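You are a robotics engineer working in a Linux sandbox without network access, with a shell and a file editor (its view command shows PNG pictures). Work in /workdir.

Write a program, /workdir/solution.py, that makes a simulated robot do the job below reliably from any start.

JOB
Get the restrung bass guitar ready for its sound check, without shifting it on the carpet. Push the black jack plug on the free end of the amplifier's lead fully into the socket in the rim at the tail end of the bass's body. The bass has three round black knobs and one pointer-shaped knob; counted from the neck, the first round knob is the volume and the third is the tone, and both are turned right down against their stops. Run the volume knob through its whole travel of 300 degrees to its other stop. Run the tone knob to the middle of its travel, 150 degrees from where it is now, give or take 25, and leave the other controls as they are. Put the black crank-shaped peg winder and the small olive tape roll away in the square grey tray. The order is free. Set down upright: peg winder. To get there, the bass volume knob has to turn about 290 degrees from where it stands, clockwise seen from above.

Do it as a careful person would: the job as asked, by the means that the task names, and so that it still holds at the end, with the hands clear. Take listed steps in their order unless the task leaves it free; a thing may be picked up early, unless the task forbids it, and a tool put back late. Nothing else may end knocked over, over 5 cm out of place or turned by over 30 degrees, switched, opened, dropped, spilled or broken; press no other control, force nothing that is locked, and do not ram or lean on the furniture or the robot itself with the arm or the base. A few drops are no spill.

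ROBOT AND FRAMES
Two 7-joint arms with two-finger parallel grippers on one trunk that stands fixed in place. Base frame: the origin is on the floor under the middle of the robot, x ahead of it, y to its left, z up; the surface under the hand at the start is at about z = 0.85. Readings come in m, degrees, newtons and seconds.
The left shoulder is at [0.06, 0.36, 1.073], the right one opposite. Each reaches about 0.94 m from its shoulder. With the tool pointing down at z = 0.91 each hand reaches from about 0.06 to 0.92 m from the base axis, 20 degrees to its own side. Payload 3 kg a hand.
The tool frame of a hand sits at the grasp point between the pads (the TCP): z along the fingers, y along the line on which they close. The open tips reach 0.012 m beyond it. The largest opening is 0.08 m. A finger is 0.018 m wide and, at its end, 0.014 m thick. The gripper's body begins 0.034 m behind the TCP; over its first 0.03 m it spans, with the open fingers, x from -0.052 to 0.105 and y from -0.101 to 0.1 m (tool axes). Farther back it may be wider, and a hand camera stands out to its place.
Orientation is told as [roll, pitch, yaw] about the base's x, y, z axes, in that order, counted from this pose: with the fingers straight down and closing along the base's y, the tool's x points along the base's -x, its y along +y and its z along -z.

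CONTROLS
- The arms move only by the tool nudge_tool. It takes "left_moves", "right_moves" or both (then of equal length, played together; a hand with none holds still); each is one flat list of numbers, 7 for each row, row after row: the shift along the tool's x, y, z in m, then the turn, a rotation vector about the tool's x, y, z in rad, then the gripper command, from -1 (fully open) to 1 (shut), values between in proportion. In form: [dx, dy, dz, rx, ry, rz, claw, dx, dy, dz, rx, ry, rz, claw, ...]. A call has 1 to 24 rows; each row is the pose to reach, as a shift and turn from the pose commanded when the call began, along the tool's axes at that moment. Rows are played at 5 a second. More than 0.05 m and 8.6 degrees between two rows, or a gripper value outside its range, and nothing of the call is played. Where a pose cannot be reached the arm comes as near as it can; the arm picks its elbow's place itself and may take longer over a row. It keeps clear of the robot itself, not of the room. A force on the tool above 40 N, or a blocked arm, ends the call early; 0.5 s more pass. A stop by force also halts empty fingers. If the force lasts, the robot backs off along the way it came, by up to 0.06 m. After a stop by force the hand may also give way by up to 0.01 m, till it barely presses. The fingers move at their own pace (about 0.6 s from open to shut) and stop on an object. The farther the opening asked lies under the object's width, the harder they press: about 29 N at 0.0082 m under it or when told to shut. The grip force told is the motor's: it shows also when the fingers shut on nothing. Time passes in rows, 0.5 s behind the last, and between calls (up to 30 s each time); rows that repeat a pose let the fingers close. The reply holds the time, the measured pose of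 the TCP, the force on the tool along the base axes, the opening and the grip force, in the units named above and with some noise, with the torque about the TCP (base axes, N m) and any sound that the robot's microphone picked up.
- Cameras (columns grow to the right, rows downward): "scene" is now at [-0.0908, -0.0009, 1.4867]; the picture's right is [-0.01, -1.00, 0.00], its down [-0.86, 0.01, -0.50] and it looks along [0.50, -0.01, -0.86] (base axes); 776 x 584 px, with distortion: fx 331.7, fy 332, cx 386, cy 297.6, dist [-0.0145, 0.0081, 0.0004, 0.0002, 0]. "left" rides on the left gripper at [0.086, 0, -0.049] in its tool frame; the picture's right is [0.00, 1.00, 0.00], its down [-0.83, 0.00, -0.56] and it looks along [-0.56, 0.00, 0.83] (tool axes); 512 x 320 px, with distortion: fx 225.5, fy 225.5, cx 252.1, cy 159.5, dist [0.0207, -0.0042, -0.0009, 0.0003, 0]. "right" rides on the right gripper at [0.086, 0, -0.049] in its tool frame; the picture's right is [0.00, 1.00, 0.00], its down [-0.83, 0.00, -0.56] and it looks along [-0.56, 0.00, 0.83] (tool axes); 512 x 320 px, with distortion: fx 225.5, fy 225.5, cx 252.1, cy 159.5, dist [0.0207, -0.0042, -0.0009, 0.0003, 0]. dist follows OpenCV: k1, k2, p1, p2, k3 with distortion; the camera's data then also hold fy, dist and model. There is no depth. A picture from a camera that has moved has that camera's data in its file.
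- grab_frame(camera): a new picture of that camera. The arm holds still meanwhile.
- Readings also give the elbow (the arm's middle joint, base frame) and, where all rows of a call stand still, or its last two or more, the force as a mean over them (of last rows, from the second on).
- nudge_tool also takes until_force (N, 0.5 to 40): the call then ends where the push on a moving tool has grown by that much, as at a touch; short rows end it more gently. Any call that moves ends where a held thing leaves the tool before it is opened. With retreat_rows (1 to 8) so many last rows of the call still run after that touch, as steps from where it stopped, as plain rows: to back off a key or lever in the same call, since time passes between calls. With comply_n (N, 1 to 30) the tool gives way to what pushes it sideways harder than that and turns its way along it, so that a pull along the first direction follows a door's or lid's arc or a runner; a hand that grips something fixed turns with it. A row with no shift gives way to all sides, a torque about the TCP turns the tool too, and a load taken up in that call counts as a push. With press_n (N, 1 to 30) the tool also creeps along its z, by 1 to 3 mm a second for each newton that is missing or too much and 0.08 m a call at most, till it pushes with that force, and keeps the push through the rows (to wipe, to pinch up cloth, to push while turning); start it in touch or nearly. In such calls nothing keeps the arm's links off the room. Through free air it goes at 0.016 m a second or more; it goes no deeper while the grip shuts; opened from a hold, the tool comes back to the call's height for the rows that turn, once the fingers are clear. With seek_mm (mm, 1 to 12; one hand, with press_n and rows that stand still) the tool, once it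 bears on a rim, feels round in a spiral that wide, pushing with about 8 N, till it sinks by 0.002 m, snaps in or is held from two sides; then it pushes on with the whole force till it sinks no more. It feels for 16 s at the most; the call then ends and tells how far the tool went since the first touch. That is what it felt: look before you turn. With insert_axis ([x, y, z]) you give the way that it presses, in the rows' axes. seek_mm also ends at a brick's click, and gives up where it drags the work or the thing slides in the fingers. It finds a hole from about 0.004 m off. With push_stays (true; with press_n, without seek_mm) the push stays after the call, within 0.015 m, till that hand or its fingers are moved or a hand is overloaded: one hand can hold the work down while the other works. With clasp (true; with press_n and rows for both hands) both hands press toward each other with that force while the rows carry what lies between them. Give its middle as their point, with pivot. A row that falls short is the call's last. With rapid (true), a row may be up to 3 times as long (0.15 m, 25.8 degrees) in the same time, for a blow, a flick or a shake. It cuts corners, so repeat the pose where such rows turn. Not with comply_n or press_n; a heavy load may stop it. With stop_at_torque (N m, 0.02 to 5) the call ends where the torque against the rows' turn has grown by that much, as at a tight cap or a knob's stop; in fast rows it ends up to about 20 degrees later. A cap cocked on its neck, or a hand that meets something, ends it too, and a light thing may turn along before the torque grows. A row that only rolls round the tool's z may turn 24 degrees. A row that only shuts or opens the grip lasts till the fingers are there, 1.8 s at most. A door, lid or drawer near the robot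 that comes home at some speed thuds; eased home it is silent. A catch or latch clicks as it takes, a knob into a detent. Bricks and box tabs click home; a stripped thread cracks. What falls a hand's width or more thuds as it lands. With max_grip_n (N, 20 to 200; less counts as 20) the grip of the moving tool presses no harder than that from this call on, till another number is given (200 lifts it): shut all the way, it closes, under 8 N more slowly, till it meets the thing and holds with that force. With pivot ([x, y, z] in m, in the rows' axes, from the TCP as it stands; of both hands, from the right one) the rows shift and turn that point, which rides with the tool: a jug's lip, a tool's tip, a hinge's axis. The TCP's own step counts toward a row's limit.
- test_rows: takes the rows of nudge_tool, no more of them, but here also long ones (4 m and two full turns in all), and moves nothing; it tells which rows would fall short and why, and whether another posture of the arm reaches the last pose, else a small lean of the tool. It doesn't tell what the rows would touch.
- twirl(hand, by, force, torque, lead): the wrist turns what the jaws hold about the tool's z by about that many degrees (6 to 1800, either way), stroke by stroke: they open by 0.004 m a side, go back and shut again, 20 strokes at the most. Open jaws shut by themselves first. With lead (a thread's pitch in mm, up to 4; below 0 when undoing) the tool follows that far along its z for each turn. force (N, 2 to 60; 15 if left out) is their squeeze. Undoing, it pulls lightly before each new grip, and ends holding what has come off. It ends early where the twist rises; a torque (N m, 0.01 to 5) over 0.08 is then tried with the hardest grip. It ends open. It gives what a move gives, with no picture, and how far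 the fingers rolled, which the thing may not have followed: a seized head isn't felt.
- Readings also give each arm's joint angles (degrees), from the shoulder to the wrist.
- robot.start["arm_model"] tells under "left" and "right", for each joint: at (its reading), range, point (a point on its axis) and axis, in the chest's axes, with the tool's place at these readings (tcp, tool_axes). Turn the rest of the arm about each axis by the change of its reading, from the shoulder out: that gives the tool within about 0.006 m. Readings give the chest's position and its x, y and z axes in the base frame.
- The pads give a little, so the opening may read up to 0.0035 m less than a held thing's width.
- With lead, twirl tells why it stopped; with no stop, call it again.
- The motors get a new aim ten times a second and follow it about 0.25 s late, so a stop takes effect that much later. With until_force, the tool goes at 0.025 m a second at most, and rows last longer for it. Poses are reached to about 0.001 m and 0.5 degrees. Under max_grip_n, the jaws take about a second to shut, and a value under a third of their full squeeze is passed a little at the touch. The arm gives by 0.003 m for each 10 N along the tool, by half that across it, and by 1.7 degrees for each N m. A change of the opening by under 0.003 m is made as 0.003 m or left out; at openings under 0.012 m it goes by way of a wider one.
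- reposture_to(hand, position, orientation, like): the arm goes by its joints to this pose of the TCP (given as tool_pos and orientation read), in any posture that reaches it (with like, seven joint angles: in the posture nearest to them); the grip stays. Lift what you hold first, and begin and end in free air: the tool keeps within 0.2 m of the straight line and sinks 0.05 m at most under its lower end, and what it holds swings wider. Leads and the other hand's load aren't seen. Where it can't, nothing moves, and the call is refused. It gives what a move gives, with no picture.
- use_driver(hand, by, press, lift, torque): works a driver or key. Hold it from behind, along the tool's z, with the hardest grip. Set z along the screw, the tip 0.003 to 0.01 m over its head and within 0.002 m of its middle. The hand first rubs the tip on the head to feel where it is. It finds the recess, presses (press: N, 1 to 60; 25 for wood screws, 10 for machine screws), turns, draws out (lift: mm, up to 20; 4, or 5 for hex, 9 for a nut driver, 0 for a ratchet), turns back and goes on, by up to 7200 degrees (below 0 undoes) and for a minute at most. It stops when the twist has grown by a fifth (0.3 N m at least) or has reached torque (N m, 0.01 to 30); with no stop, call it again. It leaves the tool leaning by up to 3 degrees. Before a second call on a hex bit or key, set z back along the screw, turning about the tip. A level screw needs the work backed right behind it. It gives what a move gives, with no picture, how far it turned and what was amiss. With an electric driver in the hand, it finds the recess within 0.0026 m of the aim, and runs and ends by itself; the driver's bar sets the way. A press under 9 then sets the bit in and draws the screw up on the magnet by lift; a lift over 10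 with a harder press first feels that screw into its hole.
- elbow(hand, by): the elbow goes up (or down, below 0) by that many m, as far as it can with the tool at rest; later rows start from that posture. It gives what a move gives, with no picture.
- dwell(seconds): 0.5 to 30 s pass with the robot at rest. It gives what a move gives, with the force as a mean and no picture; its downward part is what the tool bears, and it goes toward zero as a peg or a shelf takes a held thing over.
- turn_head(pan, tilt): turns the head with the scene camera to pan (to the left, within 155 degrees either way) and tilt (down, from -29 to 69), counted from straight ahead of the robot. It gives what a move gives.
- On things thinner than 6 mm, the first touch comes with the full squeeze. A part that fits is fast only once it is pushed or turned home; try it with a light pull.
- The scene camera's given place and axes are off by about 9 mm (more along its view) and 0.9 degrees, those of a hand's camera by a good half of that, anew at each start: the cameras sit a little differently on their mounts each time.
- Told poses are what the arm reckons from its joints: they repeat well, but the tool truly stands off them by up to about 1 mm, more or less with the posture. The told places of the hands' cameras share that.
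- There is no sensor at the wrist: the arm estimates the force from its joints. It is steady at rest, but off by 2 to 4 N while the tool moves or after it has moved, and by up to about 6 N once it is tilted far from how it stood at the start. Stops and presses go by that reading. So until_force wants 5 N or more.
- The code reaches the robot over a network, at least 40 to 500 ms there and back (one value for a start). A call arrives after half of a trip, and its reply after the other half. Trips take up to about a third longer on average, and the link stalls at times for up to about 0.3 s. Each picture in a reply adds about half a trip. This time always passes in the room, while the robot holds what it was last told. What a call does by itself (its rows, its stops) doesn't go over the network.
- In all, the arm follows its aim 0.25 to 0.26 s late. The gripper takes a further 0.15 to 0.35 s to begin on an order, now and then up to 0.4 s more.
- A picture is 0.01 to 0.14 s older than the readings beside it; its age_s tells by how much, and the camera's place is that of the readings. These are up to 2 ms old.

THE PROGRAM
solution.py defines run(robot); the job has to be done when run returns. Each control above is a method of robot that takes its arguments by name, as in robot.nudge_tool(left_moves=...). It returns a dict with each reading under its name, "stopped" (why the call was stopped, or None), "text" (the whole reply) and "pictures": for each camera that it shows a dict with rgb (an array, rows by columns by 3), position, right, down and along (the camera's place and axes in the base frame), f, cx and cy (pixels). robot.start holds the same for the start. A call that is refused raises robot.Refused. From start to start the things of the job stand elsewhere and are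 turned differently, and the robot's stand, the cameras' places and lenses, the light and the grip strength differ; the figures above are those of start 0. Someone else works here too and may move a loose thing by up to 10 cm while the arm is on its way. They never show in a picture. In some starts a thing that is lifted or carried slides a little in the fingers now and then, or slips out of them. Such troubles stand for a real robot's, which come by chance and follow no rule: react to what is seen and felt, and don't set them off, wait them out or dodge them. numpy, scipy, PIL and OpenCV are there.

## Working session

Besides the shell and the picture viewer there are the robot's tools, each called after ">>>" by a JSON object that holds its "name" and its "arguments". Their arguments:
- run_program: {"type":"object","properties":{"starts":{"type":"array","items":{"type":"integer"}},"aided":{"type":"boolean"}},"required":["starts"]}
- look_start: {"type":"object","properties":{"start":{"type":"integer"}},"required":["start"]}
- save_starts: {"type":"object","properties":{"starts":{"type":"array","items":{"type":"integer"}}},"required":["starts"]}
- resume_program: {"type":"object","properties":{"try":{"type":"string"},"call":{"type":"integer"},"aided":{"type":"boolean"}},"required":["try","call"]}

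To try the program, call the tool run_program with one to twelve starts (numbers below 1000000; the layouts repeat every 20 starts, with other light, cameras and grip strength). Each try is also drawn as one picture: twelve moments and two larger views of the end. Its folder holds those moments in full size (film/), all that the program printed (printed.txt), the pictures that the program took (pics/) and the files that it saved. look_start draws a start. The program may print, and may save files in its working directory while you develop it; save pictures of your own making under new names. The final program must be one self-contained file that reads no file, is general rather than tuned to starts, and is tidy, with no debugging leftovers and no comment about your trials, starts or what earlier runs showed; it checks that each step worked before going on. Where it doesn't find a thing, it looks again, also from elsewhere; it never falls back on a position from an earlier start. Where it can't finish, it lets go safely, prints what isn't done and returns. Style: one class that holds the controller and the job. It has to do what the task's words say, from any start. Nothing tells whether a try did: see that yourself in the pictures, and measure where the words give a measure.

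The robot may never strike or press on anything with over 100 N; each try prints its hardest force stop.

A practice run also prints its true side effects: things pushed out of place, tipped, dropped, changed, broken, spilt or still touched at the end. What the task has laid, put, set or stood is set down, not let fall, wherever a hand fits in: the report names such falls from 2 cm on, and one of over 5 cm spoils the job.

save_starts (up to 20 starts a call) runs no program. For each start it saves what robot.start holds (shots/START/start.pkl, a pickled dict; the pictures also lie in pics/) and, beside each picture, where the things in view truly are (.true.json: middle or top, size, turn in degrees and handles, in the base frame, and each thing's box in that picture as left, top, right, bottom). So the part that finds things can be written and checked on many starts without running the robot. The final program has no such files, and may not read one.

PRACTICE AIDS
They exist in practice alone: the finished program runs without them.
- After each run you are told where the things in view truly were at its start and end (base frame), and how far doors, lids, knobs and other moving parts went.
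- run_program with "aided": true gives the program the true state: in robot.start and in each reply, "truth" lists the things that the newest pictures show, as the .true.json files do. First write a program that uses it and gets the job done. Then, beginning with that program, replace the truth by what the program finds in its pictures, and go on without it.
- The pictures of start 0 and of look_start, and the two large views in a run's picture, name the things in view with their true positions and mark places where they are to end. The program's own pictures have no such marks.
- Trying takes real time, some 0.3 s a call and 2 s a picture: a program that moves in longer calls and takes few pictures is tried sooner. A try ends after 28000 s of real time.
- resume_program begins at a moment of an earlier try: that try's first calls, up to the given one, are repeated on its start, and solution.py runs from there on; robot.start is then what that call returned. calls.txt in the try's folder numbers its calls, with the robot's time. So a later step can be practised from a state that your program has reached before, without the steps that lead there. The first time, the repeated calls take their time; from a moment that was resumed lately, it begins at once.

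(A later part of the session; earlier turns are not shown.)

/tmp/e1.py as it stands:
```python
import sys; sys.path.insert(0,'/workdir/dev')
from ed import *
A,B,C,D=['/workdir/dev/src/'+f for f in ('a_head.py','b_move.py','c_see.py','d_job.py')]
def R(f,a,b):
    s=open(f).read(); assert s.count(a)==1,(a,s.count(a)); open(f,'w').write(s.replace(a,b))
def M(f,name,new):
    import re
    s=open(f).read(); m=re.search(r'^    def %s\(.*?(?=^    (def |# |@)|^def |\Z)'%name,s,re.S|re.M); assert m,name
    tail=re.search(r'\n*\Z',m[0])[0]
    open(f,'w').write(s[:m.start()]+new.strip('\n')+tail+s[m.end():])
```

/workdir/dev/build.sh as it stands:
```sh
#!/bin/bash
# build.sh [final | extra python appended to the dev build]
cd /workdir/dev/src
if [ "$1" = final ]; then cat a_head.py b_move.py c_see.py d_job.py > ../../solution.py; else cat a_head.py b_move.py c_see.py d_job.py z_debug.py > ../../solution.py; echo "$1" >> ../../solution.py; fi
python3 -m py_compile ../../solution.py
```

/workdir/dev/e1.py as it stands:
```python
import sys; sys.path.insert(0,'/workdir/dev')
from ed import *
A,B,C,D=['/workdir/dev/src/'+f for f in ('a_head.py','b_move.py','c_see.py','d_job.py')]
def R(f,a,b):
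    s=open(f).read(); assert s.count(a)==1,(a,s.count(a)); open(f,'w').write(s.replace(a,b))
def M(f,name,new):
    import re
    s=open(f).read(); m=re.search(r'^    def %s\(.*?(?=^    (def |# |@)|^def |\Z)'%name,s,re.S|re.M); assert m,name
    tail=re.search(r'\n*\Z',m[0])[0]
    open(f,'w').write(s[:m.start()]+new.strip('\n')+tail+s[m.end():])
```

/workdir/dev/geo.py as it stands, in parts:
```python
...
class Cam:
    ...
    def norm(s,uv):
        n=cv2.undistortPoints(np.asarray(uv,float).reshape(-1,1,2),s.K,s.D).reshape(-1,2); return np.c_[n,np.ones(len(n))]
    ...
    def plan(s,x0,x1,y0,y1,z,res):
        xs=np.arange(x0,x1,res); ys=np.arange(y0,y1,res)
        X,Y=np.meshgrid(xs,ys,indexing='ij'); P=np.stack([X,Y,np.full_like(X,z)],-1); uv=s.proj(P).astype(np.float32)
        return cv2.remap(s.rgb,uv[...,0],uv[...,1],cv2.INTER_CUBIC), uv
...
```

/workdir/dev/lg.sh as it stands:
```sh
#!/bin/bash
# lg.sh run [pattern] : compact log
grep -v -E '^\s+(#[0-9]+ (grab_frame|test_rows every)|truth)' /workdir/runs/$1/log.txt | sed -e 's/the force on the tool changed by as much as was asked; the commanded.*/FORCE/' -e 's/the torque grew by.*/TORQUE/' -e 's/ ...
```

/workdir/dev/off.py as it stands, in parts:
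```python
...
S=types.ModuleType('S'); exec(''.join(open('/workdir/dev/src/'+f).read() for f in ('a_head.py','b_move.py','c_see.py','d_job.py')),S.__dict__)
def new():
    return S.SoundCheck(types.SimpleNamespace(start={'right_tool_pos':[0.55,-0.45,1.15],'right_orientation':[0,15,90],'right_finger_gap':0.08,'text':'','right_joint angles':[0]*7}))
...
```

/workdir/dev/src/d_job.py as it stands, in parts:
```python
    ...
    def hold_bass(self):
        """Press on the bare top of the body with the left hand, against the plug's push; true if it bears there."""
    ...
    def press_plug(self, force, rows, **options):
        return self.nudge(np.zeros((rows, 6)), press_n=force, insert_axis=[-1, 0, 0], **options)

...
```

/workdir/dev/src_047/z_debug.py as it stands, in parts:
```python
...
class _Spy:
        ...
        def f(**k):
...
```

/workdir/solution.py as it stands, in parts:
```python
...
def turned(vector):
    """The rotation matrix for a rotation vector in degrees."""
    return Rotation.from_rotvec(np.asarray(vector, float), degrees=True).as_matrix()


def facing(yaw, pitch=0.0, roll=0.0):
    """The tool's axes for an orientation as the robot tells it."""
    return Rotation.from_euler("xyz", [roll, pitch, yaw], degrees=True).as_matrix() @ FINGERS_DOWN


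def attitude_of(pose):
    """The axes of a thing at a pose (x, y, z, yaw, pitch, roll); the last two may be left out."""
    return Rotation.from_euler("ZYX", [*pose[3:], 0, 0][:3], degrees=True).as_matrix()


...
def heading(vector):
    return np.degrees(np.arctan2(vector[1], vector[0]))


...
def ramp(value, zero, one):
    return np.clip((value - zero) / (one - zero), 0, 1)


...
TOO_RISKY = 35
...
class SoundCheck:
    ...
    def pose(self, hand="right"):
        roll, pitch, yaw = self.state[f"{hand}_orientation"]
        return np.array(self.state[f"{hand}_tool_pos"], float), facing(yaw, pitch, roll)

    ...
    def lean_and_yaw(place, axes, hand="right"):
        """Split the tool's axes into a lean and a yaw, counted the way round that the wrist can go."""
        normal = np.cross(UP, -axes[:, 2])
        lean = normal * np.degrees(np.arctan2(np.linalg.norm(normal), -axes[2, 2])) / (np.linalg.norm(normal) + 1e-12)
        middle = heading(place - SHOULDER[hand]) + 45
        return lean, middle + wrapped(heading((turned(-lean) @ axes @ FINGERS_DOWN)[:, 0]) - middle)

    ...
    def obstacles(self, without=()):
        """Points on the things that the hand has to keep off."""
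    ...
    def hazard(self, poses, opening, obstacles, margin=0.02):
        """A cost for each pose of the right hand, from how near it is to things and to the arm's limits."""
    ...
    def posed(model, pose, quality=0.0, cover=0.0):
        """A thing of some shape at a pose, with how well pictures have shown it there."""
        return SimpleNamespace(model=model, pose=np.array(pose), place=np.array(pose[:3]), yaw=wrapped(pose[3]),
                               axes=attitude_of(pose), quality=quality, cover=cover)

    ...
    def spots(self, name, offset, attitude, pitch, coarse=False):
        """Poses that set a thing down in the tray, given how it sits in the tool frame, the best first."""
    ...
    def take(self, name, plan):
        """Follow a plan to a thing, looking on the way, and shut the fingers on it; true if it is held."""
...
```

>>> {"name": "resume_program", "arguments": {"try": "runs/047_start196", "call": 120}}

```text
start 196: the program ran to its end; ended at 205 s after 0 calls; force stops 0; side effects: bass is still touched; lead plug is still touched; picture: runs/049_start196/film.png
truly, at the start (base frame, m): black jack plug middle [0.683, -0.4, 0.856], turned -90.0 degrees; bass guitar middle [0.666, 0.244, 0.911], turned 38.0 degrees; bass volume knob middle [0.775, -0.101, 0.904], turned to 0.0 degrees (shut 0.0, open 300.0); bass tone knob middle [0.784, -0.187, 0.898], turned to 0.0 degrees (shut 0.0, open 300.0); peg winder middle [0.683, -0.487, 0.887], turned 39.0 degrees; grey tray top [0.469, -0.537, 0.854], turned 24.0 degrees; olive masking tape roll middle [0.441, -0.68, 0.859], turned 99.0 degrees; pickup selector switch middle [0.608, 0.132, 0.927], turned to 0.0 degrees (shut -22.0, open 22.0); grey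 tray middle [0.469, -0.537, 0.862], turned 24.0 degrees
truly, at the end (base frame, m): black jack plug middle [0.827, -0.257, 0.868], turned 37.0 degrees; bass guitar middle [0.665, 0.245, 0.911], turned 38.0 degrees; peg winder middle [0.485, -0.55, 0.891], turned 24.0 degrees; grey tray top [0.469, -0.537, 0.854], turned 24.0 degrees; olive masking tape roll middle [0.462, -0.521, 0.863], turned 33.0 degrees; instrument lead middle [0.816, -0.405, 0.887]; cordless screwdriver middle [0.531, 0.013, 0.746], turned 29.0 degrees; white plastic strip middle [0.478, -0.164, 0.73], turned -90.0 degrees; plastic template middle [0.508, -0.24, 0.731], turned -90.0 degrees; cork sanding block middle [0.535, 0.117, 0.734], turned -90.0 degrees; brass ferrule middle [0.481, 0.118, 0.734], turned -140.0 degrees; rosewood block middle [0.502, 0.176, 0.738], turned -140.0 degrees; yoghurt cup middle [1.061, 0.006, 0.877], turned 70.0 degrees; pot nut spanner middle [0.68, -0.575, 0.851], turned -88.0 degrees; yoghurt cup middle [0.891, 0.099, 0.877], turned -15.0 degrees; purple guitar pick middle [1.043, 0.008, 1.007], turned -90.0 degrees
truly, parts that move: bass volume knob turns from 0 (shut) to 300 (open) degrees: 0 at the start, 0 to 0 on the way, 0 at the end; bass tone knob turns from 0 (shut) to 300 (open) degrees: 0 at the start, 0 to 0 on the way, 0 at the end; pickup selector switch turns from -22 (shut) to 22 (open) degrees: 0 at the start, 0 to 0 on the way, 0 at the end
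{'left_tool_pos': [0.6031, -0.1133, 0.9087], 'left_contact_force': [-7.1, 3.0, 20.8], 'right_tool_pos': [0.8252, -0.2541, 0.8765], 'right_contact_force': [24.8, -11.2, -8.1]} None ['heard: snap']
```

```bash
cd /workdir; cp dev/final_047.py solution.py; grep -h -A2 'hold_bass() -> True' runs/045_*/log.txt | grep 'press_n.: 24' | sed -e 's/M.*gap//' -e 's/{.*}//' | cut -c1-130; grep -h -B1 'hold_bass() -> True' runs/045_*/log.txt | grep -o 'F\[[^]]*\]' | tr '\n' ' '
```

```text
   #120 r [0.727, -0.2536, 0.8756] [-0.2, -2.5, 127.3] F[20.2, -13.6, -4.1]  0.0112 J-32,50,50  heard: snap
   #120 r [0.7285, -0.2042, 0.876] [-0.1, -2.7, 127.1] F[23.6, -12.6, -2.5]  0.0112 J-31,57,58  heard: snap
   #142 r [0.7762, -0.2533, 0.8776] [-0.4, -2.5, 127.2] F[20.0, -11.0, -6.1]  0.011 J-7,46,21  heard: snap
   #120 r [0.7762, -0.2545, 0.8762] [-0.3, -2.5, 127.4] F[24.9, -10.4, -8.3]  0.0111 J-11,47,26  heard: snap
   #124 r [0.7787, -0.2562, 0.8772] [-0.3, -2.2, 127.3] F[22.5, -12.4, -5.3]  0.011 J-9,46,22  heard: snap
   #134 r [0.7269, -0.2545, 0.8754] [-0.1, -2.9, 127.6] F[19.3, -12.5, -6.6]  0.0111 J-20,41,34  heard: snap
   #119 r [0.7275, -0.2542, 0.8758] [-0.6, -3.0, 128.1] F[22.6, -11.5, -6.3]  0.0109 J-24,43,39  heard: snap
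   #120 r [0.7268, -0.2036, 0.8771] [0.2, -2.5, 127.2] F[21.2, -12.7, -4.9]  0.0112 J-17,44,36  heard: snap
   #120 r [0.6751, -0.2015, 0.8766] [-0.2, -2.6, 127.1] F[16.9, -13.7, -3.5]  0.011 J-35,48,57  heard: snap
   #141 r [0.7775, -0.2048, 0.8768] [-0.2, -2.7, 127.2] F[23.4, -11.7, -7.1]  0.0112 J-22,60,52  heard: snap
F[-2.2, 0.5, 18.3] F[-1.4, 3.2, 20.3] F[-3.4, 1.3, 19.1] F[-2.6, 1.3, 19.1] F[-2.7, 1.5, 19.5] F[-0.7, 1.3, 19.4] F[-0.7, 0.1, 19.7] F[-4.7, 1.9, 19.2] F[-1.2, -0.3, 18.9] F[0.8, -2.0, 18.0] 
```

```bash
cd /workdir; cmp dev/final_047.py solution.py && echo restored
```

```text
restored
```

```bash
cd /workdir/dev; cat > /tmp/p.py <<'E'
from e1 import *
R(D,'press_n=20, comply_n=3, push_stays=True','press_n=26, comply_n=3, push_stays=True')
R(D,'''        home = False
        if self.hold_bass():
            self.press_plug(24, 14)
            home = "heard: snap" in self.state["text"]
''','''        def snaps(force):
            self.press_plug(force, 9)
            return "heard: snap" in self.state["text"]
        home = False
        if self.hold_bass():
            home = snaps(20) or snaps(25)
''')
E
PYTHONPATH=. python3 /tmp/p.py; cat plugonly.txt; ./build.sh "$(cat plugonly.txt)"
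```

```text
SoundCheck.tidy=lambda s:None
SoundCheck.set_knobs=lambda s:s.read_knobs()
```

>>> {"name": "run_program", "arguments": {"starts": [196,164,185,175]}}

```text
start 196: the program ran to its end; ended at 292 s after 160 calls; force stops 0; side effects: string winder tipped; orange pick tipped; orange pick was pushed out of place; picture: runs/050_start196/film.png
truly, at the start (base frame, m): black jack plug middle [0.683, -0.4, 0.856], turned -90.0 degrees; bass guitar middle [0.666, 0.244, 0.911], turned 38.0 degrees; bass volume knob middle [0.775, -0.101, 0.904], turned to 0.0 degrees (shut 0.0, open 300.0); bass tone knob middle [0.784, -0.187, 0.898], turned to 0.0 degrees (shut 0.0, open 300.0); peg winder middle [0.683, -0.487, 0.887], turned 39.0 degrees; grey tray top [0.469, -0.537, 0.854], turned 24.0 degrees; olive masking tape roll middle [0.441, -0.68, 0.859], turned 99.0 degrees; pickup selector switch middle [0.608, 0.132, 0.927], turned to 0.0 degrees (shut -22.0, open 22.0); grey tray middle [0.469, -0.537, 0.862], turned 24.0 degrees
truly, at the end (base frame, m): black jack plug middle [0.83, -0.257, 0.868], turned 38.0 degrees; bass guitar middle [0.667, 0.244, 0.911], turned 38.0 degrees; bass volume knob middle [0.775, -0.101, 0.904], turned to 0.0 degrees (shut 0.0, open 300.0); bass tone knob middle [0.784, -0.187, 0.898], turned to 0.0 degrees (shut 0.0, open 300.0); peg winder middle [0.693, -0.536, 0.859], turned 34.0 degrees; grey tray top [0.469, -0.537, 0.854], turned 24.0 degrees; filter pointer knob middle [0.768, -0.225, 0.894], turned to 135.0 degrees (shut 0.0, open 150.0); bass boost knob middle [0.784, -0.144, 0.901], turned to 20.0 degrees (shut 0.0, open 300.0); instrument lead middle [0.817, -0.406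, 0.887]; contact cleaner can middle [1.029, -0.114, 0.907], turned -70.0 degrees; purple guitar pick middle [1.043, 0.008, 1.007], turned -90.0 degrees; copper desoldering braid middle [0.943, -0.029, 0.853]; green guitar pick middle [1.03, 0.034, 1.006], turned -70.0 degrees; black guitar pick middle [1.049, 0.026, 1.006], turned 110.0 degrees; desoldering wick spool middle [1.024, -0.046, 0.867], turned 40.0 degrees; solder spool middle [0.936, 0.058, 0.874], turned -10.0 degrees
truly, parts that move: bass volume knob turns from 0 (shut) to 300 (open) degrees: 0 at the start, 0 to 0 on the way, 0 at the end; bass tone knob turns from 0 (shut) to 300 (open) degrees: 0 at the start, 0 to 0 on the way, 0 at the end; pickup selector switch turns from -22 (shut) to 22 (open) degrees: 0 at the start, 0 to 0 on the way, 0 at the end; amplifier volume knob turns from 0 (shut) to 300 (open) degrees: 0 at the start, 0 to 0 on the way, 0 at the end; filter pointer knob turns from 0 (shut) to 150 (open) degrees: 135 at the start, 135 to 135 on the way, 135 at the end; bass boost knob turns from 0 (shut) to 300 (open) degrees: 20 at the start, 20 to 20 on the way, 20 at the end; preamp switch turns from -22 (shut) to 22 (open) degrees: 22 at the start, 22 to 22 on the way, 22 at the end

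start 164: the program ran to its end; ended at 112 s after 52 calls; force stops 0; side effects: none; picture: runs/050_start164/film.png
truly, at the start (base frame, m): black jack plug middle [0.633, -0.4, 0.856], turned -90.0 degrees; bass guitar middle [0.617, 0.244, 0.911], turned 38.0 degrees; bass volume knob middle [0.725, -0.102, 0.904], turned to 0.0 degrees (shut 0.0, open 300.0); bass tone knob middle [0.734, -0.187, 0.898], turned to 0.0 degrees (shut 0.0, open 300.0); peg winder middle [0.408, -0.469, 0.887], turned -141.0 degrees; grey tray top [0.466, -0.603, 0.854], turned 130.0 degrees; olive masking tape roll middle [0.451, -0.77, 0.859], turned -168.0 degrees; pickup selector switch middle [0.558, 0.132, 0.927], turned to 0.0 degrees (shut -22.0, open 22.0)
truly, at the end (base frame, m): black jack plug middle [0.78, -0.257, 0.868], turned 38.0 degrees; bass guitar middle [0.616, 0.244, 0.911], turned 38.0 degrees; bass volume knob middle [0.724, -0.101, 0.904], turned to 0.0 degrees (shut 0.0, open 300.0); bass tone knob middle [0.734, -0.187, 0.898], turned to 0.0 degrees (shut 0.0, open 300.0); peg winder middle [0.408, -0.469, 0.887], turned -141.0 degrees; grey tray top [0.466, -0.603, 0.854], turned 130.0 degrees; filter pointer knob middle [0.717, -0.225, 0.894], turned to 135.0 degrees (shut 0.0, open 150.0); bass boost knob middle [0.734, -0.144, 0.901], turned to 20.0 degrees (shut 0.0, open 300.0); instrument lead middle [0.768, -0.405, 0.887]; contact cleaner can middle [0.979, -0.114, 0.907], turned -70.0 degrees; silver jack plug middle [0.858, -0.576, 1.053], turned -90.0 degrees; purple guitar pick middle [0.993, 0.007, 1.007], turned -90.0 degrees; copper desoldering braid middle [0.893, -0.029, 0.853]; black guitar pick middle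 [0.999, 0.025, 1.006], turned 110.0 degrees; green guitar pick middle [0.98, 0.034, 1.006], turned -70.0 degrees; desoldering wick spool middle [0.974, -0.047, 0.867], turned 40.0 degrees
truly, parts that move: bass volume knob turns from 0 (shut) to 300 (open) degrees: 0 at the start, 0 to 0 on the way, 0 at the end; bass tone knob turns from 0 (shut) to 300 (open) degrees: 0 at the start, 0 to 0 on the way, 0 at the end; pickup selector switch turns from -22 (shut) to 22 (open) degrees: 0 at the start, 0 to 0 on the way, 0 at the end; amplifier volume knob turns from 0 (shut) to 300 (open) degrees: 0 at the start, 0 to 0 on the way, 0 at the end; filter pointer knob turns from 0 (shut) to 150 (open) degrees: 135 at the start, 135 to 135 on the way, 135 at the end; bass boost knob turns from 0 (shut) to 300 (open) degrees: 20 at the start, 20 to 20 on the way, 20 at the end; preamp switch turns from -22 (shut) to 22 (open) degrees: 22 at the start, 22 to 22 on the way, 22 at the end

start 185: the program ran to its end; ended at 106 s after 52 calls; force stops 0; side effects: none; picture: runs/050_start185/film.png
truly, at the start (base frame, m): black jack plug middle [0.633, -0.35, 0.856], turned -90.0 degrees; bass guitar middle [0.617, 0.294, 0.911], turned 38.0 degrees; bass volume knob middle [0.725, -0.052, 0.904], turned to 0.0 degrees (shut 0.0, open 300.0); bass tone knob middle [0.734, -0.137, 0.898], turned to 0.0 degrees (shut 0.0, open 300.0); peg winder middle [0.42, -0.411, 0.887], turned -122.0 degrees; grey tray top [0.583, -0.695, 0.854], turned -89.0 degrees; olive masking tape roll middle [0.483, -0.668, 0.859], turned 93.0 degrees; pickup selector switch middle [0.558, 0.182, 0.927], turned to 0.0 degrees (shut -22.0, open 22.0)
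truly, at the end (base frame, m): black jack plug middle [0.78, -0.207, 0.868], turned 38.0 degrees; bass guitar middle [0.616, 0.294, 0.911], turned 38.0 degrees; bass volume knob middle [0.724, -0.051, 0.904], turned to 0.0 degrees (shut 0.0, open 300.0); bass tone knob middle [0.734, -0.137, 0.898], turned to 0.0 degrees (shut 0.0, open 300.0); peg winder middle [0.42, -0.411, 0.887], turned -122.0 degrees; grey tray top [0.583, -0.695, 0.854], turned -89.0 degrees; filter pointer knob middle [0.718, -0.175, 0.894], turned to 135.0 degrees (shut 0.0, open 150.0); bass boost knob middle [0.734, -0.094, 0.901], turned to 20.0 degrees (shut 0.0, open 300.0); instrument lead middle [0.767, -0.356, 0.887]; contact cleaner can middle [0.979, -0.064, 0.907], turned -70.0 degrees; silver jack plug middle [0.858, -0.526, 1.053], turned -90.0 degrees; purple guitar pick middle [0.993, 0.057, 1.007], turned -90.0 degrees; copper desoldering braid middle [0.893, 0.021, 0.853]; black guitar pick middle [0.999, 0.075, 1.006], turned 110.0 degrees; green guitar pick middle [0.98, 0.084, 1.006], turned -70.0 degrees; desoldering wick spool middle [0.974, 0.003, 0.867], turned 40.0 degrees
truly, parts that move: bass volume knob turns from 0 (shut) to 300 (open) degrees: 0 at the start, 0 to 0 on the way, 0 at the end; bass tone knob turns from 0 (shut) to 300 (open) degrees: 0 at the start, 0 to 0 on the way, 0 at the end; pickup selector switch turns from -22 (shut) to 22 (open) degrees: 0 at the start, 0 to 0 on the way, 0 at the end; amplifier volume knob turns from 0 (shut) to 300 (open) degrees: 0 at the start, 0 to 0 on the way, 0 at the end; filter pointer knob turns from 0 (shut) to 150 (open) degrees: 135 at the start, 135 to 135 on the way, 135 at the end; bass boost knob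 turns from 0 (shut) to 300 (open) degrees: 20 at the start, 20 to 20 on the way, 20 at the end; preamp switch turns from -22 (shut) to 22 (open) degrees: 22 at the start, 22 to 22 on the way, 22 at the end

start 175: the program ran to its end; ended at 102 s after 52 calls; force stops 0; side effects: none; picture: runs/050_start175/film.png
truly, at the start (base frame, m): black jack plug middle [0.533, -0.35, 0.856], turned -90.0 degrees; bass guitar middle [0.517, 0.294, 0.911], turned 38.0 degrees; bass volume knob middle [0.625, -0.052, 0.904], turned to 0.0 degrees (shut 0.0, open 300.0); bass tone knob middle [0.634, -0.137, 0.898], turned to 0.0 degrees (shut 0.0, open 300.0); peg winder middle [0.607, -0.551, 0.887], turned -91.0 degrees; grey tray top [0.434, -0.553, 0.854], turned -99.0 degrees; olive masking tape roll middle [0.336, -0.791, 0.859], turned 136.0 degrees; grey tray middle [0.434, -0.553, 0.862], turned -99.0 degrees; pot nut spanner middle [0.53, -0.525, 0.851], turned -88.0 degrees; instrument lead middle [0.604, -0.369, 0.886]; orange guitar pick middle [0.578, -0.515, 0.851], turned -122.0 degrees; white guitar pick middle [0.578, -0.555, 0.851], turned -86.0 degrees; silver jack plug middle [0.758, -0.526, 1.053], turned -90.0 degrees; bass boost knob middle [0.634, -0.094, 0.901], turned to 20.0 degrees (shut 0.0, open 300.0); filter pointer knob middle [0.618, -0.176, 0.894], turned to 135.0 degrees (shut 0.0, open 150.0); amplifier volume knob middle [0.77, -0.572, 1.053], turned to 0.0 degrees (shut 0.0, open 300.0)
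truly, at the end (base frame, m): black jack plug middle [0.68, -0.207, 0.868], turned 38.0 degrees; bass guitar middle [0.516, 0.294, 0.911], turned 38.0 degrees; bass volume knob middle [0.625, -0.051, 0.904], turned to 0.0 degrees (shut 0.0, open 300.0); bass tone knob middle [0.634, -0.137, 0.898], turned to 0.0 degrees (shut 0.0, open 300.0); peg winder middle [0.607, -0.551, 0.887], turned -91.0 degrees; grey tray top [0.434, -0.553, 0.854], turned -99.0 degrees; filter pointer knob middle [0.618, -0.175, 0.894], turned to 135.0 degrees (shut 0.0, open 150.0); bass boost knob middle [0.634, -0.094, 0.901], turned to 20.0 degrees (shut 0.0, open 300.0); instrument lead middle [0.667, -0.356, 0.887]; contact cleaner can middle [0.879, -0.064, 0.907], turned -70.0 degrees; silver jack plug middle [0.758, -0.526, 1.053], turned -90.0 degrees; purple guitar pick middle [0.893, 0.057, 1.007], turned -90.0 degrees; copper desoldering braid middle [0.793, 0.021, 0.853]; black guitar pick middle [0.899, 0.075, 1.006], turned 110.0 degrees; green guitar pick middle [0.88, 0.084, 1.006], turned -70.0 degrees; desoldering wick spool middle [0.874, 0.003, 0.867], turned 40.0 degrees
truly, parts that move: bass volume knob turns from 0 (shut) to 300 (open) degrees: 0 at the start, 0 to 0 on the way, 0 at the end; bass tone knob turns from 0 (shut) to 300 (open) degrees: 0 at the start, 0 to 0 on the way, 0 at the end; bass boost knob turns from 0 (shut) to 300 (open) degrees: 20 at the start, 20 to 20 on the way, 20 at the end; filter pointer knob turns from 0 (shut) to 150 (open) degrees: 135 at the start, 135 to 135 on the way, 135 at the end; amplifier volume knob turns from 0 (shut) to 300 (open) degrees: 0 at the start, 0 to 0 on the way, 0 at the end; pickup selector switch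 turns from -22 (shut) to 22 (open) degrees: 0 at the start, 0 to 0 on the way, 0 at the end; amplifier power switch turns from -22 (shut) to 22 (open) degrees: -22 at the start, -22 to -22 on the way, -22 at the end; preamp switch turns from -22 (shut) to 22 (open) degrees: 22 at the start, 22 to 22 on the way, 22 at the end
```

```bash
cd /workdir/dev; W=175 ./lg.sh 050_start196 | sed -n '/read_knobs/,$p' | grep -E -v 'gap 0.0798 J[-0-9,]+ *$' | sed -e 's/M-\?[0-9.]* gap/g/' -e 's/J[-0-9,]*//' | cut -c1-135 | sed -n '2,48p'; for r in 196 164 185 175; do grep -E "press_n.: (20|25|26)" ../runs/050_start$r/log.txt | sed -e 's/.*F\[/F[/' -e 's/M.*{//' -e "s/, 'i.*}//" -e "s/, 'c.*}//" | tr '\n' ' '; echo; done
```

```text
   #17 r [0.6974,-0.3983,0.9598] [0.0,-0.2,90.0] F[-0.4,1.1,-2.2] g 0.0799   
   #19 r [0.6974,-0.3991,0.9599] [0.0,0.1,-68.6] F[1.0,0.5,-1.3] g 0.0799   
   #20 r [0.6975,-0.3991,0.9601] [0.0,0.1,-90.1] F[-0.9,-0.3,-1.4] g 0.0799   
   41.2 seek([plug]) -> True
           = Thing([0.6982,-0.3992,0.85] 0 q0.83 c791)
   #22 r [0.7983,-0.3066,0.9594] [0.0,-2.1,68.7] F[-0.6,0.5,-0.2] g 0.0799   
   #23 r [0.8493,-0.2601,0.9282] [-3.6,-0.5,148.4] F[-0.3,0.4,-1.9] g 0.0799   
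   #25 r [0.8308,-0.2751,0.9138] [-0.2,-11.6,107.7] F[0.1,0.1,-2.0] g 0.0799   
   52.0 find_socket() -> [[0.8191,-0.2423,0.8693],arr]
   #27 r [0.831,-0.2749,0.9606] [0.1,-11.7,107.8] F[-0.3,-0.8,-2.4] g 0.0799   
   #28 r [0.6862,-0.399,0.9598] [0.2,0.1,0.1] F[-0.8,0.4,-2.0] g 0.0799   
   57.6 still_there([plug]) -> True
           = Thing([0.6977,-0.3996,0.85] -0 q0.79 c322)
   #30 r [0.6869,-0.3994,0.8881] [-1.2,-0.6,0.3] F[-0.3,1.9,7.8] g 0.0281   
   #32 r [0.6877,-0.3993,0.8872] [-2.2,-0.9,0.5] F[-1.0,0.0,0.1] g 0.0281  {'until_force': 8} stopped in row 3 (right hand): FORCE
   #33 r [0.6893,-0.3993,0.8879] [-1.7,-0.7,0.6] F[-0.1,0.9,1.8] g 0.0281  {'until_force': 8} stopped in row 3 (right hand): FORCE
   #34 r [0.6846,-0.4009,0.9593] [0.7,0.2,-0.2] F[-0.8,-0.3,-1.6] g 0.0281   
   63.0 take([plug]) -> False
           = Thing([0.6977,-0.3996,0.85] -0 q0.79 c322)
   63.0 take_plug() -> None
   #35 r [0.698,-0.3997,0.9599] [-0.2,-0.1,90.2] F[-0.6,0.4,-1.0] g 0.0799   
   #37 r [0.6977,-0.3986,0.9595] [0.0,0.0,-68.9] F[0.0,0.8,-0.4] g 0.0799   
   #38 r [0.6978,-0.3995,0.9596] [0.0,0.0,-90.4] F[-0.3,0.6,-1.2] g 0.0799   
   72.6 seek([plug]) -> True
           = Thing([0.6987,-0.3994,0.85] -1 q0.84 c804)
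   #40 r [0.7982,-0.3072,0.9603] [0.0,-2.4,68.8] F[-1.4,0.8,-0.8] g 0.0799   
   #41 r [0.8489,-0.2597,0.9299] [-3.9,-0.8,148.2] F[-0.8,0.0,-2.2] g 0.0799   
   #43 r [0.8309,-0.2756,0.9138] [-0.2,-11.8,108.0] F[0.2,1.0,-1.7] g 0.0799   
   83.6 find_socket() -> [[0.8195,-0.2426,0.8693],arr]
   #45 r [0.8312,-0.2751,0.9602] [-0.2,-11.8,108.2] F[1.6,-0.9,-1.6] g 0.0799   
   #46 r [0.6855,-0.3985,0.9605] [0.1,0.3,-1.0] F[-0.1,0.4,-1.5] g 0.0799   
   89.4 still_there([plug]) -> True
           = Thing([0.6972,-0.3995,0.85] -0 q0.78 c322)
   #48 r [0.6875,-0.3988,0.8879] [-1.3,-0.3,-0.4] F[1.0,0.4,8.4] g 0.0281   
   #50 r [0.6883,-0.3985,0.887] [-2.3,-0.6,-0.1] F[-0.6,0.0,-0.8] g 0.0281  {'until_force': 8} stopped in row 3 (right hand): FORCE
   #51 r [0.6887,-0.3986,0.8875] [-1.8,-0.8,-0.2] F[0.2,-0.4,0.5] g 0.0281  {'until_force': 8} stopped in row 3 (right hand): FORCE
   #52 r [0.6862,-0.4007,0.9596] [1.0,0.4,-0.6] F[-0.8,1.1,-1.4] g 0.0281   
   94.8 take([plug]) -> False
           = Thing([0.6972,-0.3995,0.85] -0 q0.78 c322)
   94.8 take_plug() -> None
   #53 r [0.6979,-0.3997,0.9603] [0.2,0.2,89.9] F[-0.6,0.5,-0.9] g 0.0799   
   #55 r [0.6973,-0.3996,0.9596] [0.3,0.0,-69.0] F[0.6,-0.6,-1.0] g 0.0799   
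   #56 r [0.6974,-0.3994,0.9597] [0.3,0.1,-90.4] F[0.0,0.6,-0.7] g 0.0799   
  104.3 seek([plug]) -> True
           = Thing([0.6984,-0.3993,0.85] -0 q0.85 c804)
   #58 r [0.7982,-0.3063,0.9603] [-0.2,-2.4,68.6] F[0.1,0.3,0.2] g 0.0799   
   #59 r [0.8488,-0.2599,0.9293] [-4.0,-0.5,148.1] F[-0.8,0.2,-1.3] g 0.0799   
F[-1.0, -0.1, 24.1] 'press_n': 26  F[22.1, -9.1, -7.1] 'press_n': 20 heard: snap 
F[-2.7, 2.3, 26.3] 'press_n': 26  F[20.3, -11.1, -8.4] 'press_n': 20 heard: snap 
F[-1.5, 1.0, 24.6] 'press_n': 26  F[20.4, -9.5, -4.5] 'press_n': 20 heard: snap 
F[-1.0, 2.2, 25.3] 'press_n': 26  F[17.6, -11.3, -7.2] 'press_n': 20 heard: snap 
```

```bash
cd /workdir/dev; cat > /tmp/p.py <<'E'
from e1 import *
R(D,'''        """Poses that set a thing down in the tray, given how it sits in the tool frame, the best first."""
''','''        """Poses that set a thing down in the tray, given how it sits in the tool frame, the best first.

        The tall winder is kept away from the plug, where the hand needs room later.
        """
''')
R(D,'''        now = self.lean_and_yaw(*self.pose())[1]
        for k, (place, axes) in enumerate([] if coarse else poses):
''','''        feet = np.array([place + axes @ offset for place, axes in poses])
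        if name == "winder" and "plug" in self.things:
            costs += 8 * ramp(np.linalg.norm(feet - self.things["plug"].place, axis=1), 0.135, 0.095)
        now = self.lean_and_yaw(*self.pose())[1]
        for k, (place, axes) in enumerate([] if coarse else poses):
''')
R(D,'np.linalg.norm((place + axes @ offset - tray.place)[:2])','np.linalg.norm((feet[k] - tray.place)[:2])')
R(D,'''        if not self.take("plug", plan):
''','''        if self.hazard([grasp], plan.opening, self.obstacles(["amplifier", "bass"]), 0.004)[0] > TOO_RISKY:
            raise RuntimeError("the hand cannot get at the plug")
        if not self.take("plug", plan):
''')
E
PYTHONPATH=. python3 /tmp/p.py; cat > t39.py <<'E'
from off import *
# hazard of the plug grasp: winder beside the plug, and in trays at various places
j=new(); P=np.array([0.698,-0.399,0.85])
j.things['plug']=j.posed(S.PLUG,(*P,0))
def hz(yaw=0,P=P):
    g=P+S.turned(yaw*S.UP)@[-0.0122,0,0.0137],S.facing(yaw)
    return round(float(j.hazard([g],0.028,j.obstacles(['amplifier','bass']),0.004)[0]),1)
print('free',hz(),[hz(y,np.array([0.83,-0.27,0.85])) for y in (60,100,127,170)])
j.things['winder']=j.posed(S.WINDER,(0.6953,-0.477,0.85,39)); print('winder beside',hz()); del j.things['winder']
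for tp,ty in (((0.62,-0.50),0),((0.60,-0.51),40),((0.64,-0.52),80),((0.58,-0.49),10)):
    j.things['tray']=j.posed(S.TRAY,(*tp,0.85,ty)); j.things.pop('winder',None); j.things.pop('tape',None)
    a=S.facing(0); sp=j.spots('tape',np.array([0,0,0.015]),a.T,0)[0]; f=sp.pose[0]+sp.pose[1]@[0,0,0.015]
    j.things['tape']=j.posed(S.TAPE,(*f,0))
    att=a.T@S.attitude_of((0,0,0,90)); sp=j.spots('winder',np.array([0,0,0.06]),att,0)[0]; w=sp.pose[0]+sp.pose[1]@[0,0,0.06]
    j.things['winder']=j.posed(S.WINDER,(*w,S.heading((sp.pose[1]@att)[:,0])))
    print(tp,'tape',f.round(3),'winder',w.round(3),'cost',round(sp.cost,1),'dist',np.linalg.norm(w-P).round(3),'hazard',hz())
E
python3 t39.py; ./build.sh final; awk 'length>120' ../solution.py | wc -l; diff final_047.py ../solution.py
```

```text
free 0.0 [0.0, 0.8, 1.4, 2.4]
winder beside 381.3
(0.62, -0.5) tape [ 0.62  -0.518  0.854] winder [ 0.59  -0.482  0.854] cost 0.4 dist 0.136 hazard 0.0
(0.6, -0.51) tape [ 0.612 -0.524  0.854] winder [ 0.585 -0.492  0.854] cost 0.3 dist 0.146 hazard 0.0
(0.64, -0.52) tape [ 0.622 -0.517  0.854] winder [ 0.641 -0.551  0.854] cost 1.4 dist 0.162 hazard 0.0
(0.58, -0.49) tape [ 0.583 -0.508  0.854] winder [ 0.57  -0.467  0.854] cost 0.2 dist 0.145 hazard 0.0
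0
732c732,735
<         """Poses that set a thing down in the tray, given how it sits in the tool frame, the best first."""
---
>         """Poses that set a thing down in the tray, given how it sits in the tool frame, the best first.
> 
>         The tall winder is kept away from the plug, where the hand needs room later.
>         """
749a753,755
>         feet = np.array([place + axes @ offset for place, axes in poses])
>         if name == "winder" and "plug" in self.things:
>             costs += 8 * ramp(np.linalg.norm(feet - self.things["plug"].place, axis=1), 0.135, 0.095)
754c760
<                 costs[k] -= 100 * np.linalg.norm((place + axes @ offset - tray.place)[:2])
---
>                 costs[k] -= 100 * np.linalg.norm((feet[k] - tray.place)[:2])
1036c1042
<         self.nudge(np.zeros((6, 6)), "left", press_n=20, comply_n=3, push_stays=True)
---
>         self.nudge(np.zeros((6, 6)), "left", press_n=26, comply_n=3, push_stays=True)
1074a1081,1082
>         if self.hazard([grasp], plan.opening, self.obstacles(["amplifier", "bass"]), 0.004)[0] > TOO_RISKY:
>             raise RuntimeError("the hand cannot get at the plug")
1099a1108,1110
>         def snaps(force):
>             self.press_plug(force, 9)
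>             return "heard: snap" in self.state["text"]
1102,1103c1113
<             self.press_plug(24, 14)
<             home = "heard: snap" in self.state["text"]
---
>             home = snaps(20) or snaps(25)
```

```bash
cd /workdir/dev; cp -r src src_051; cp ../solution.py final_051.py
```

```text
(no output)
```

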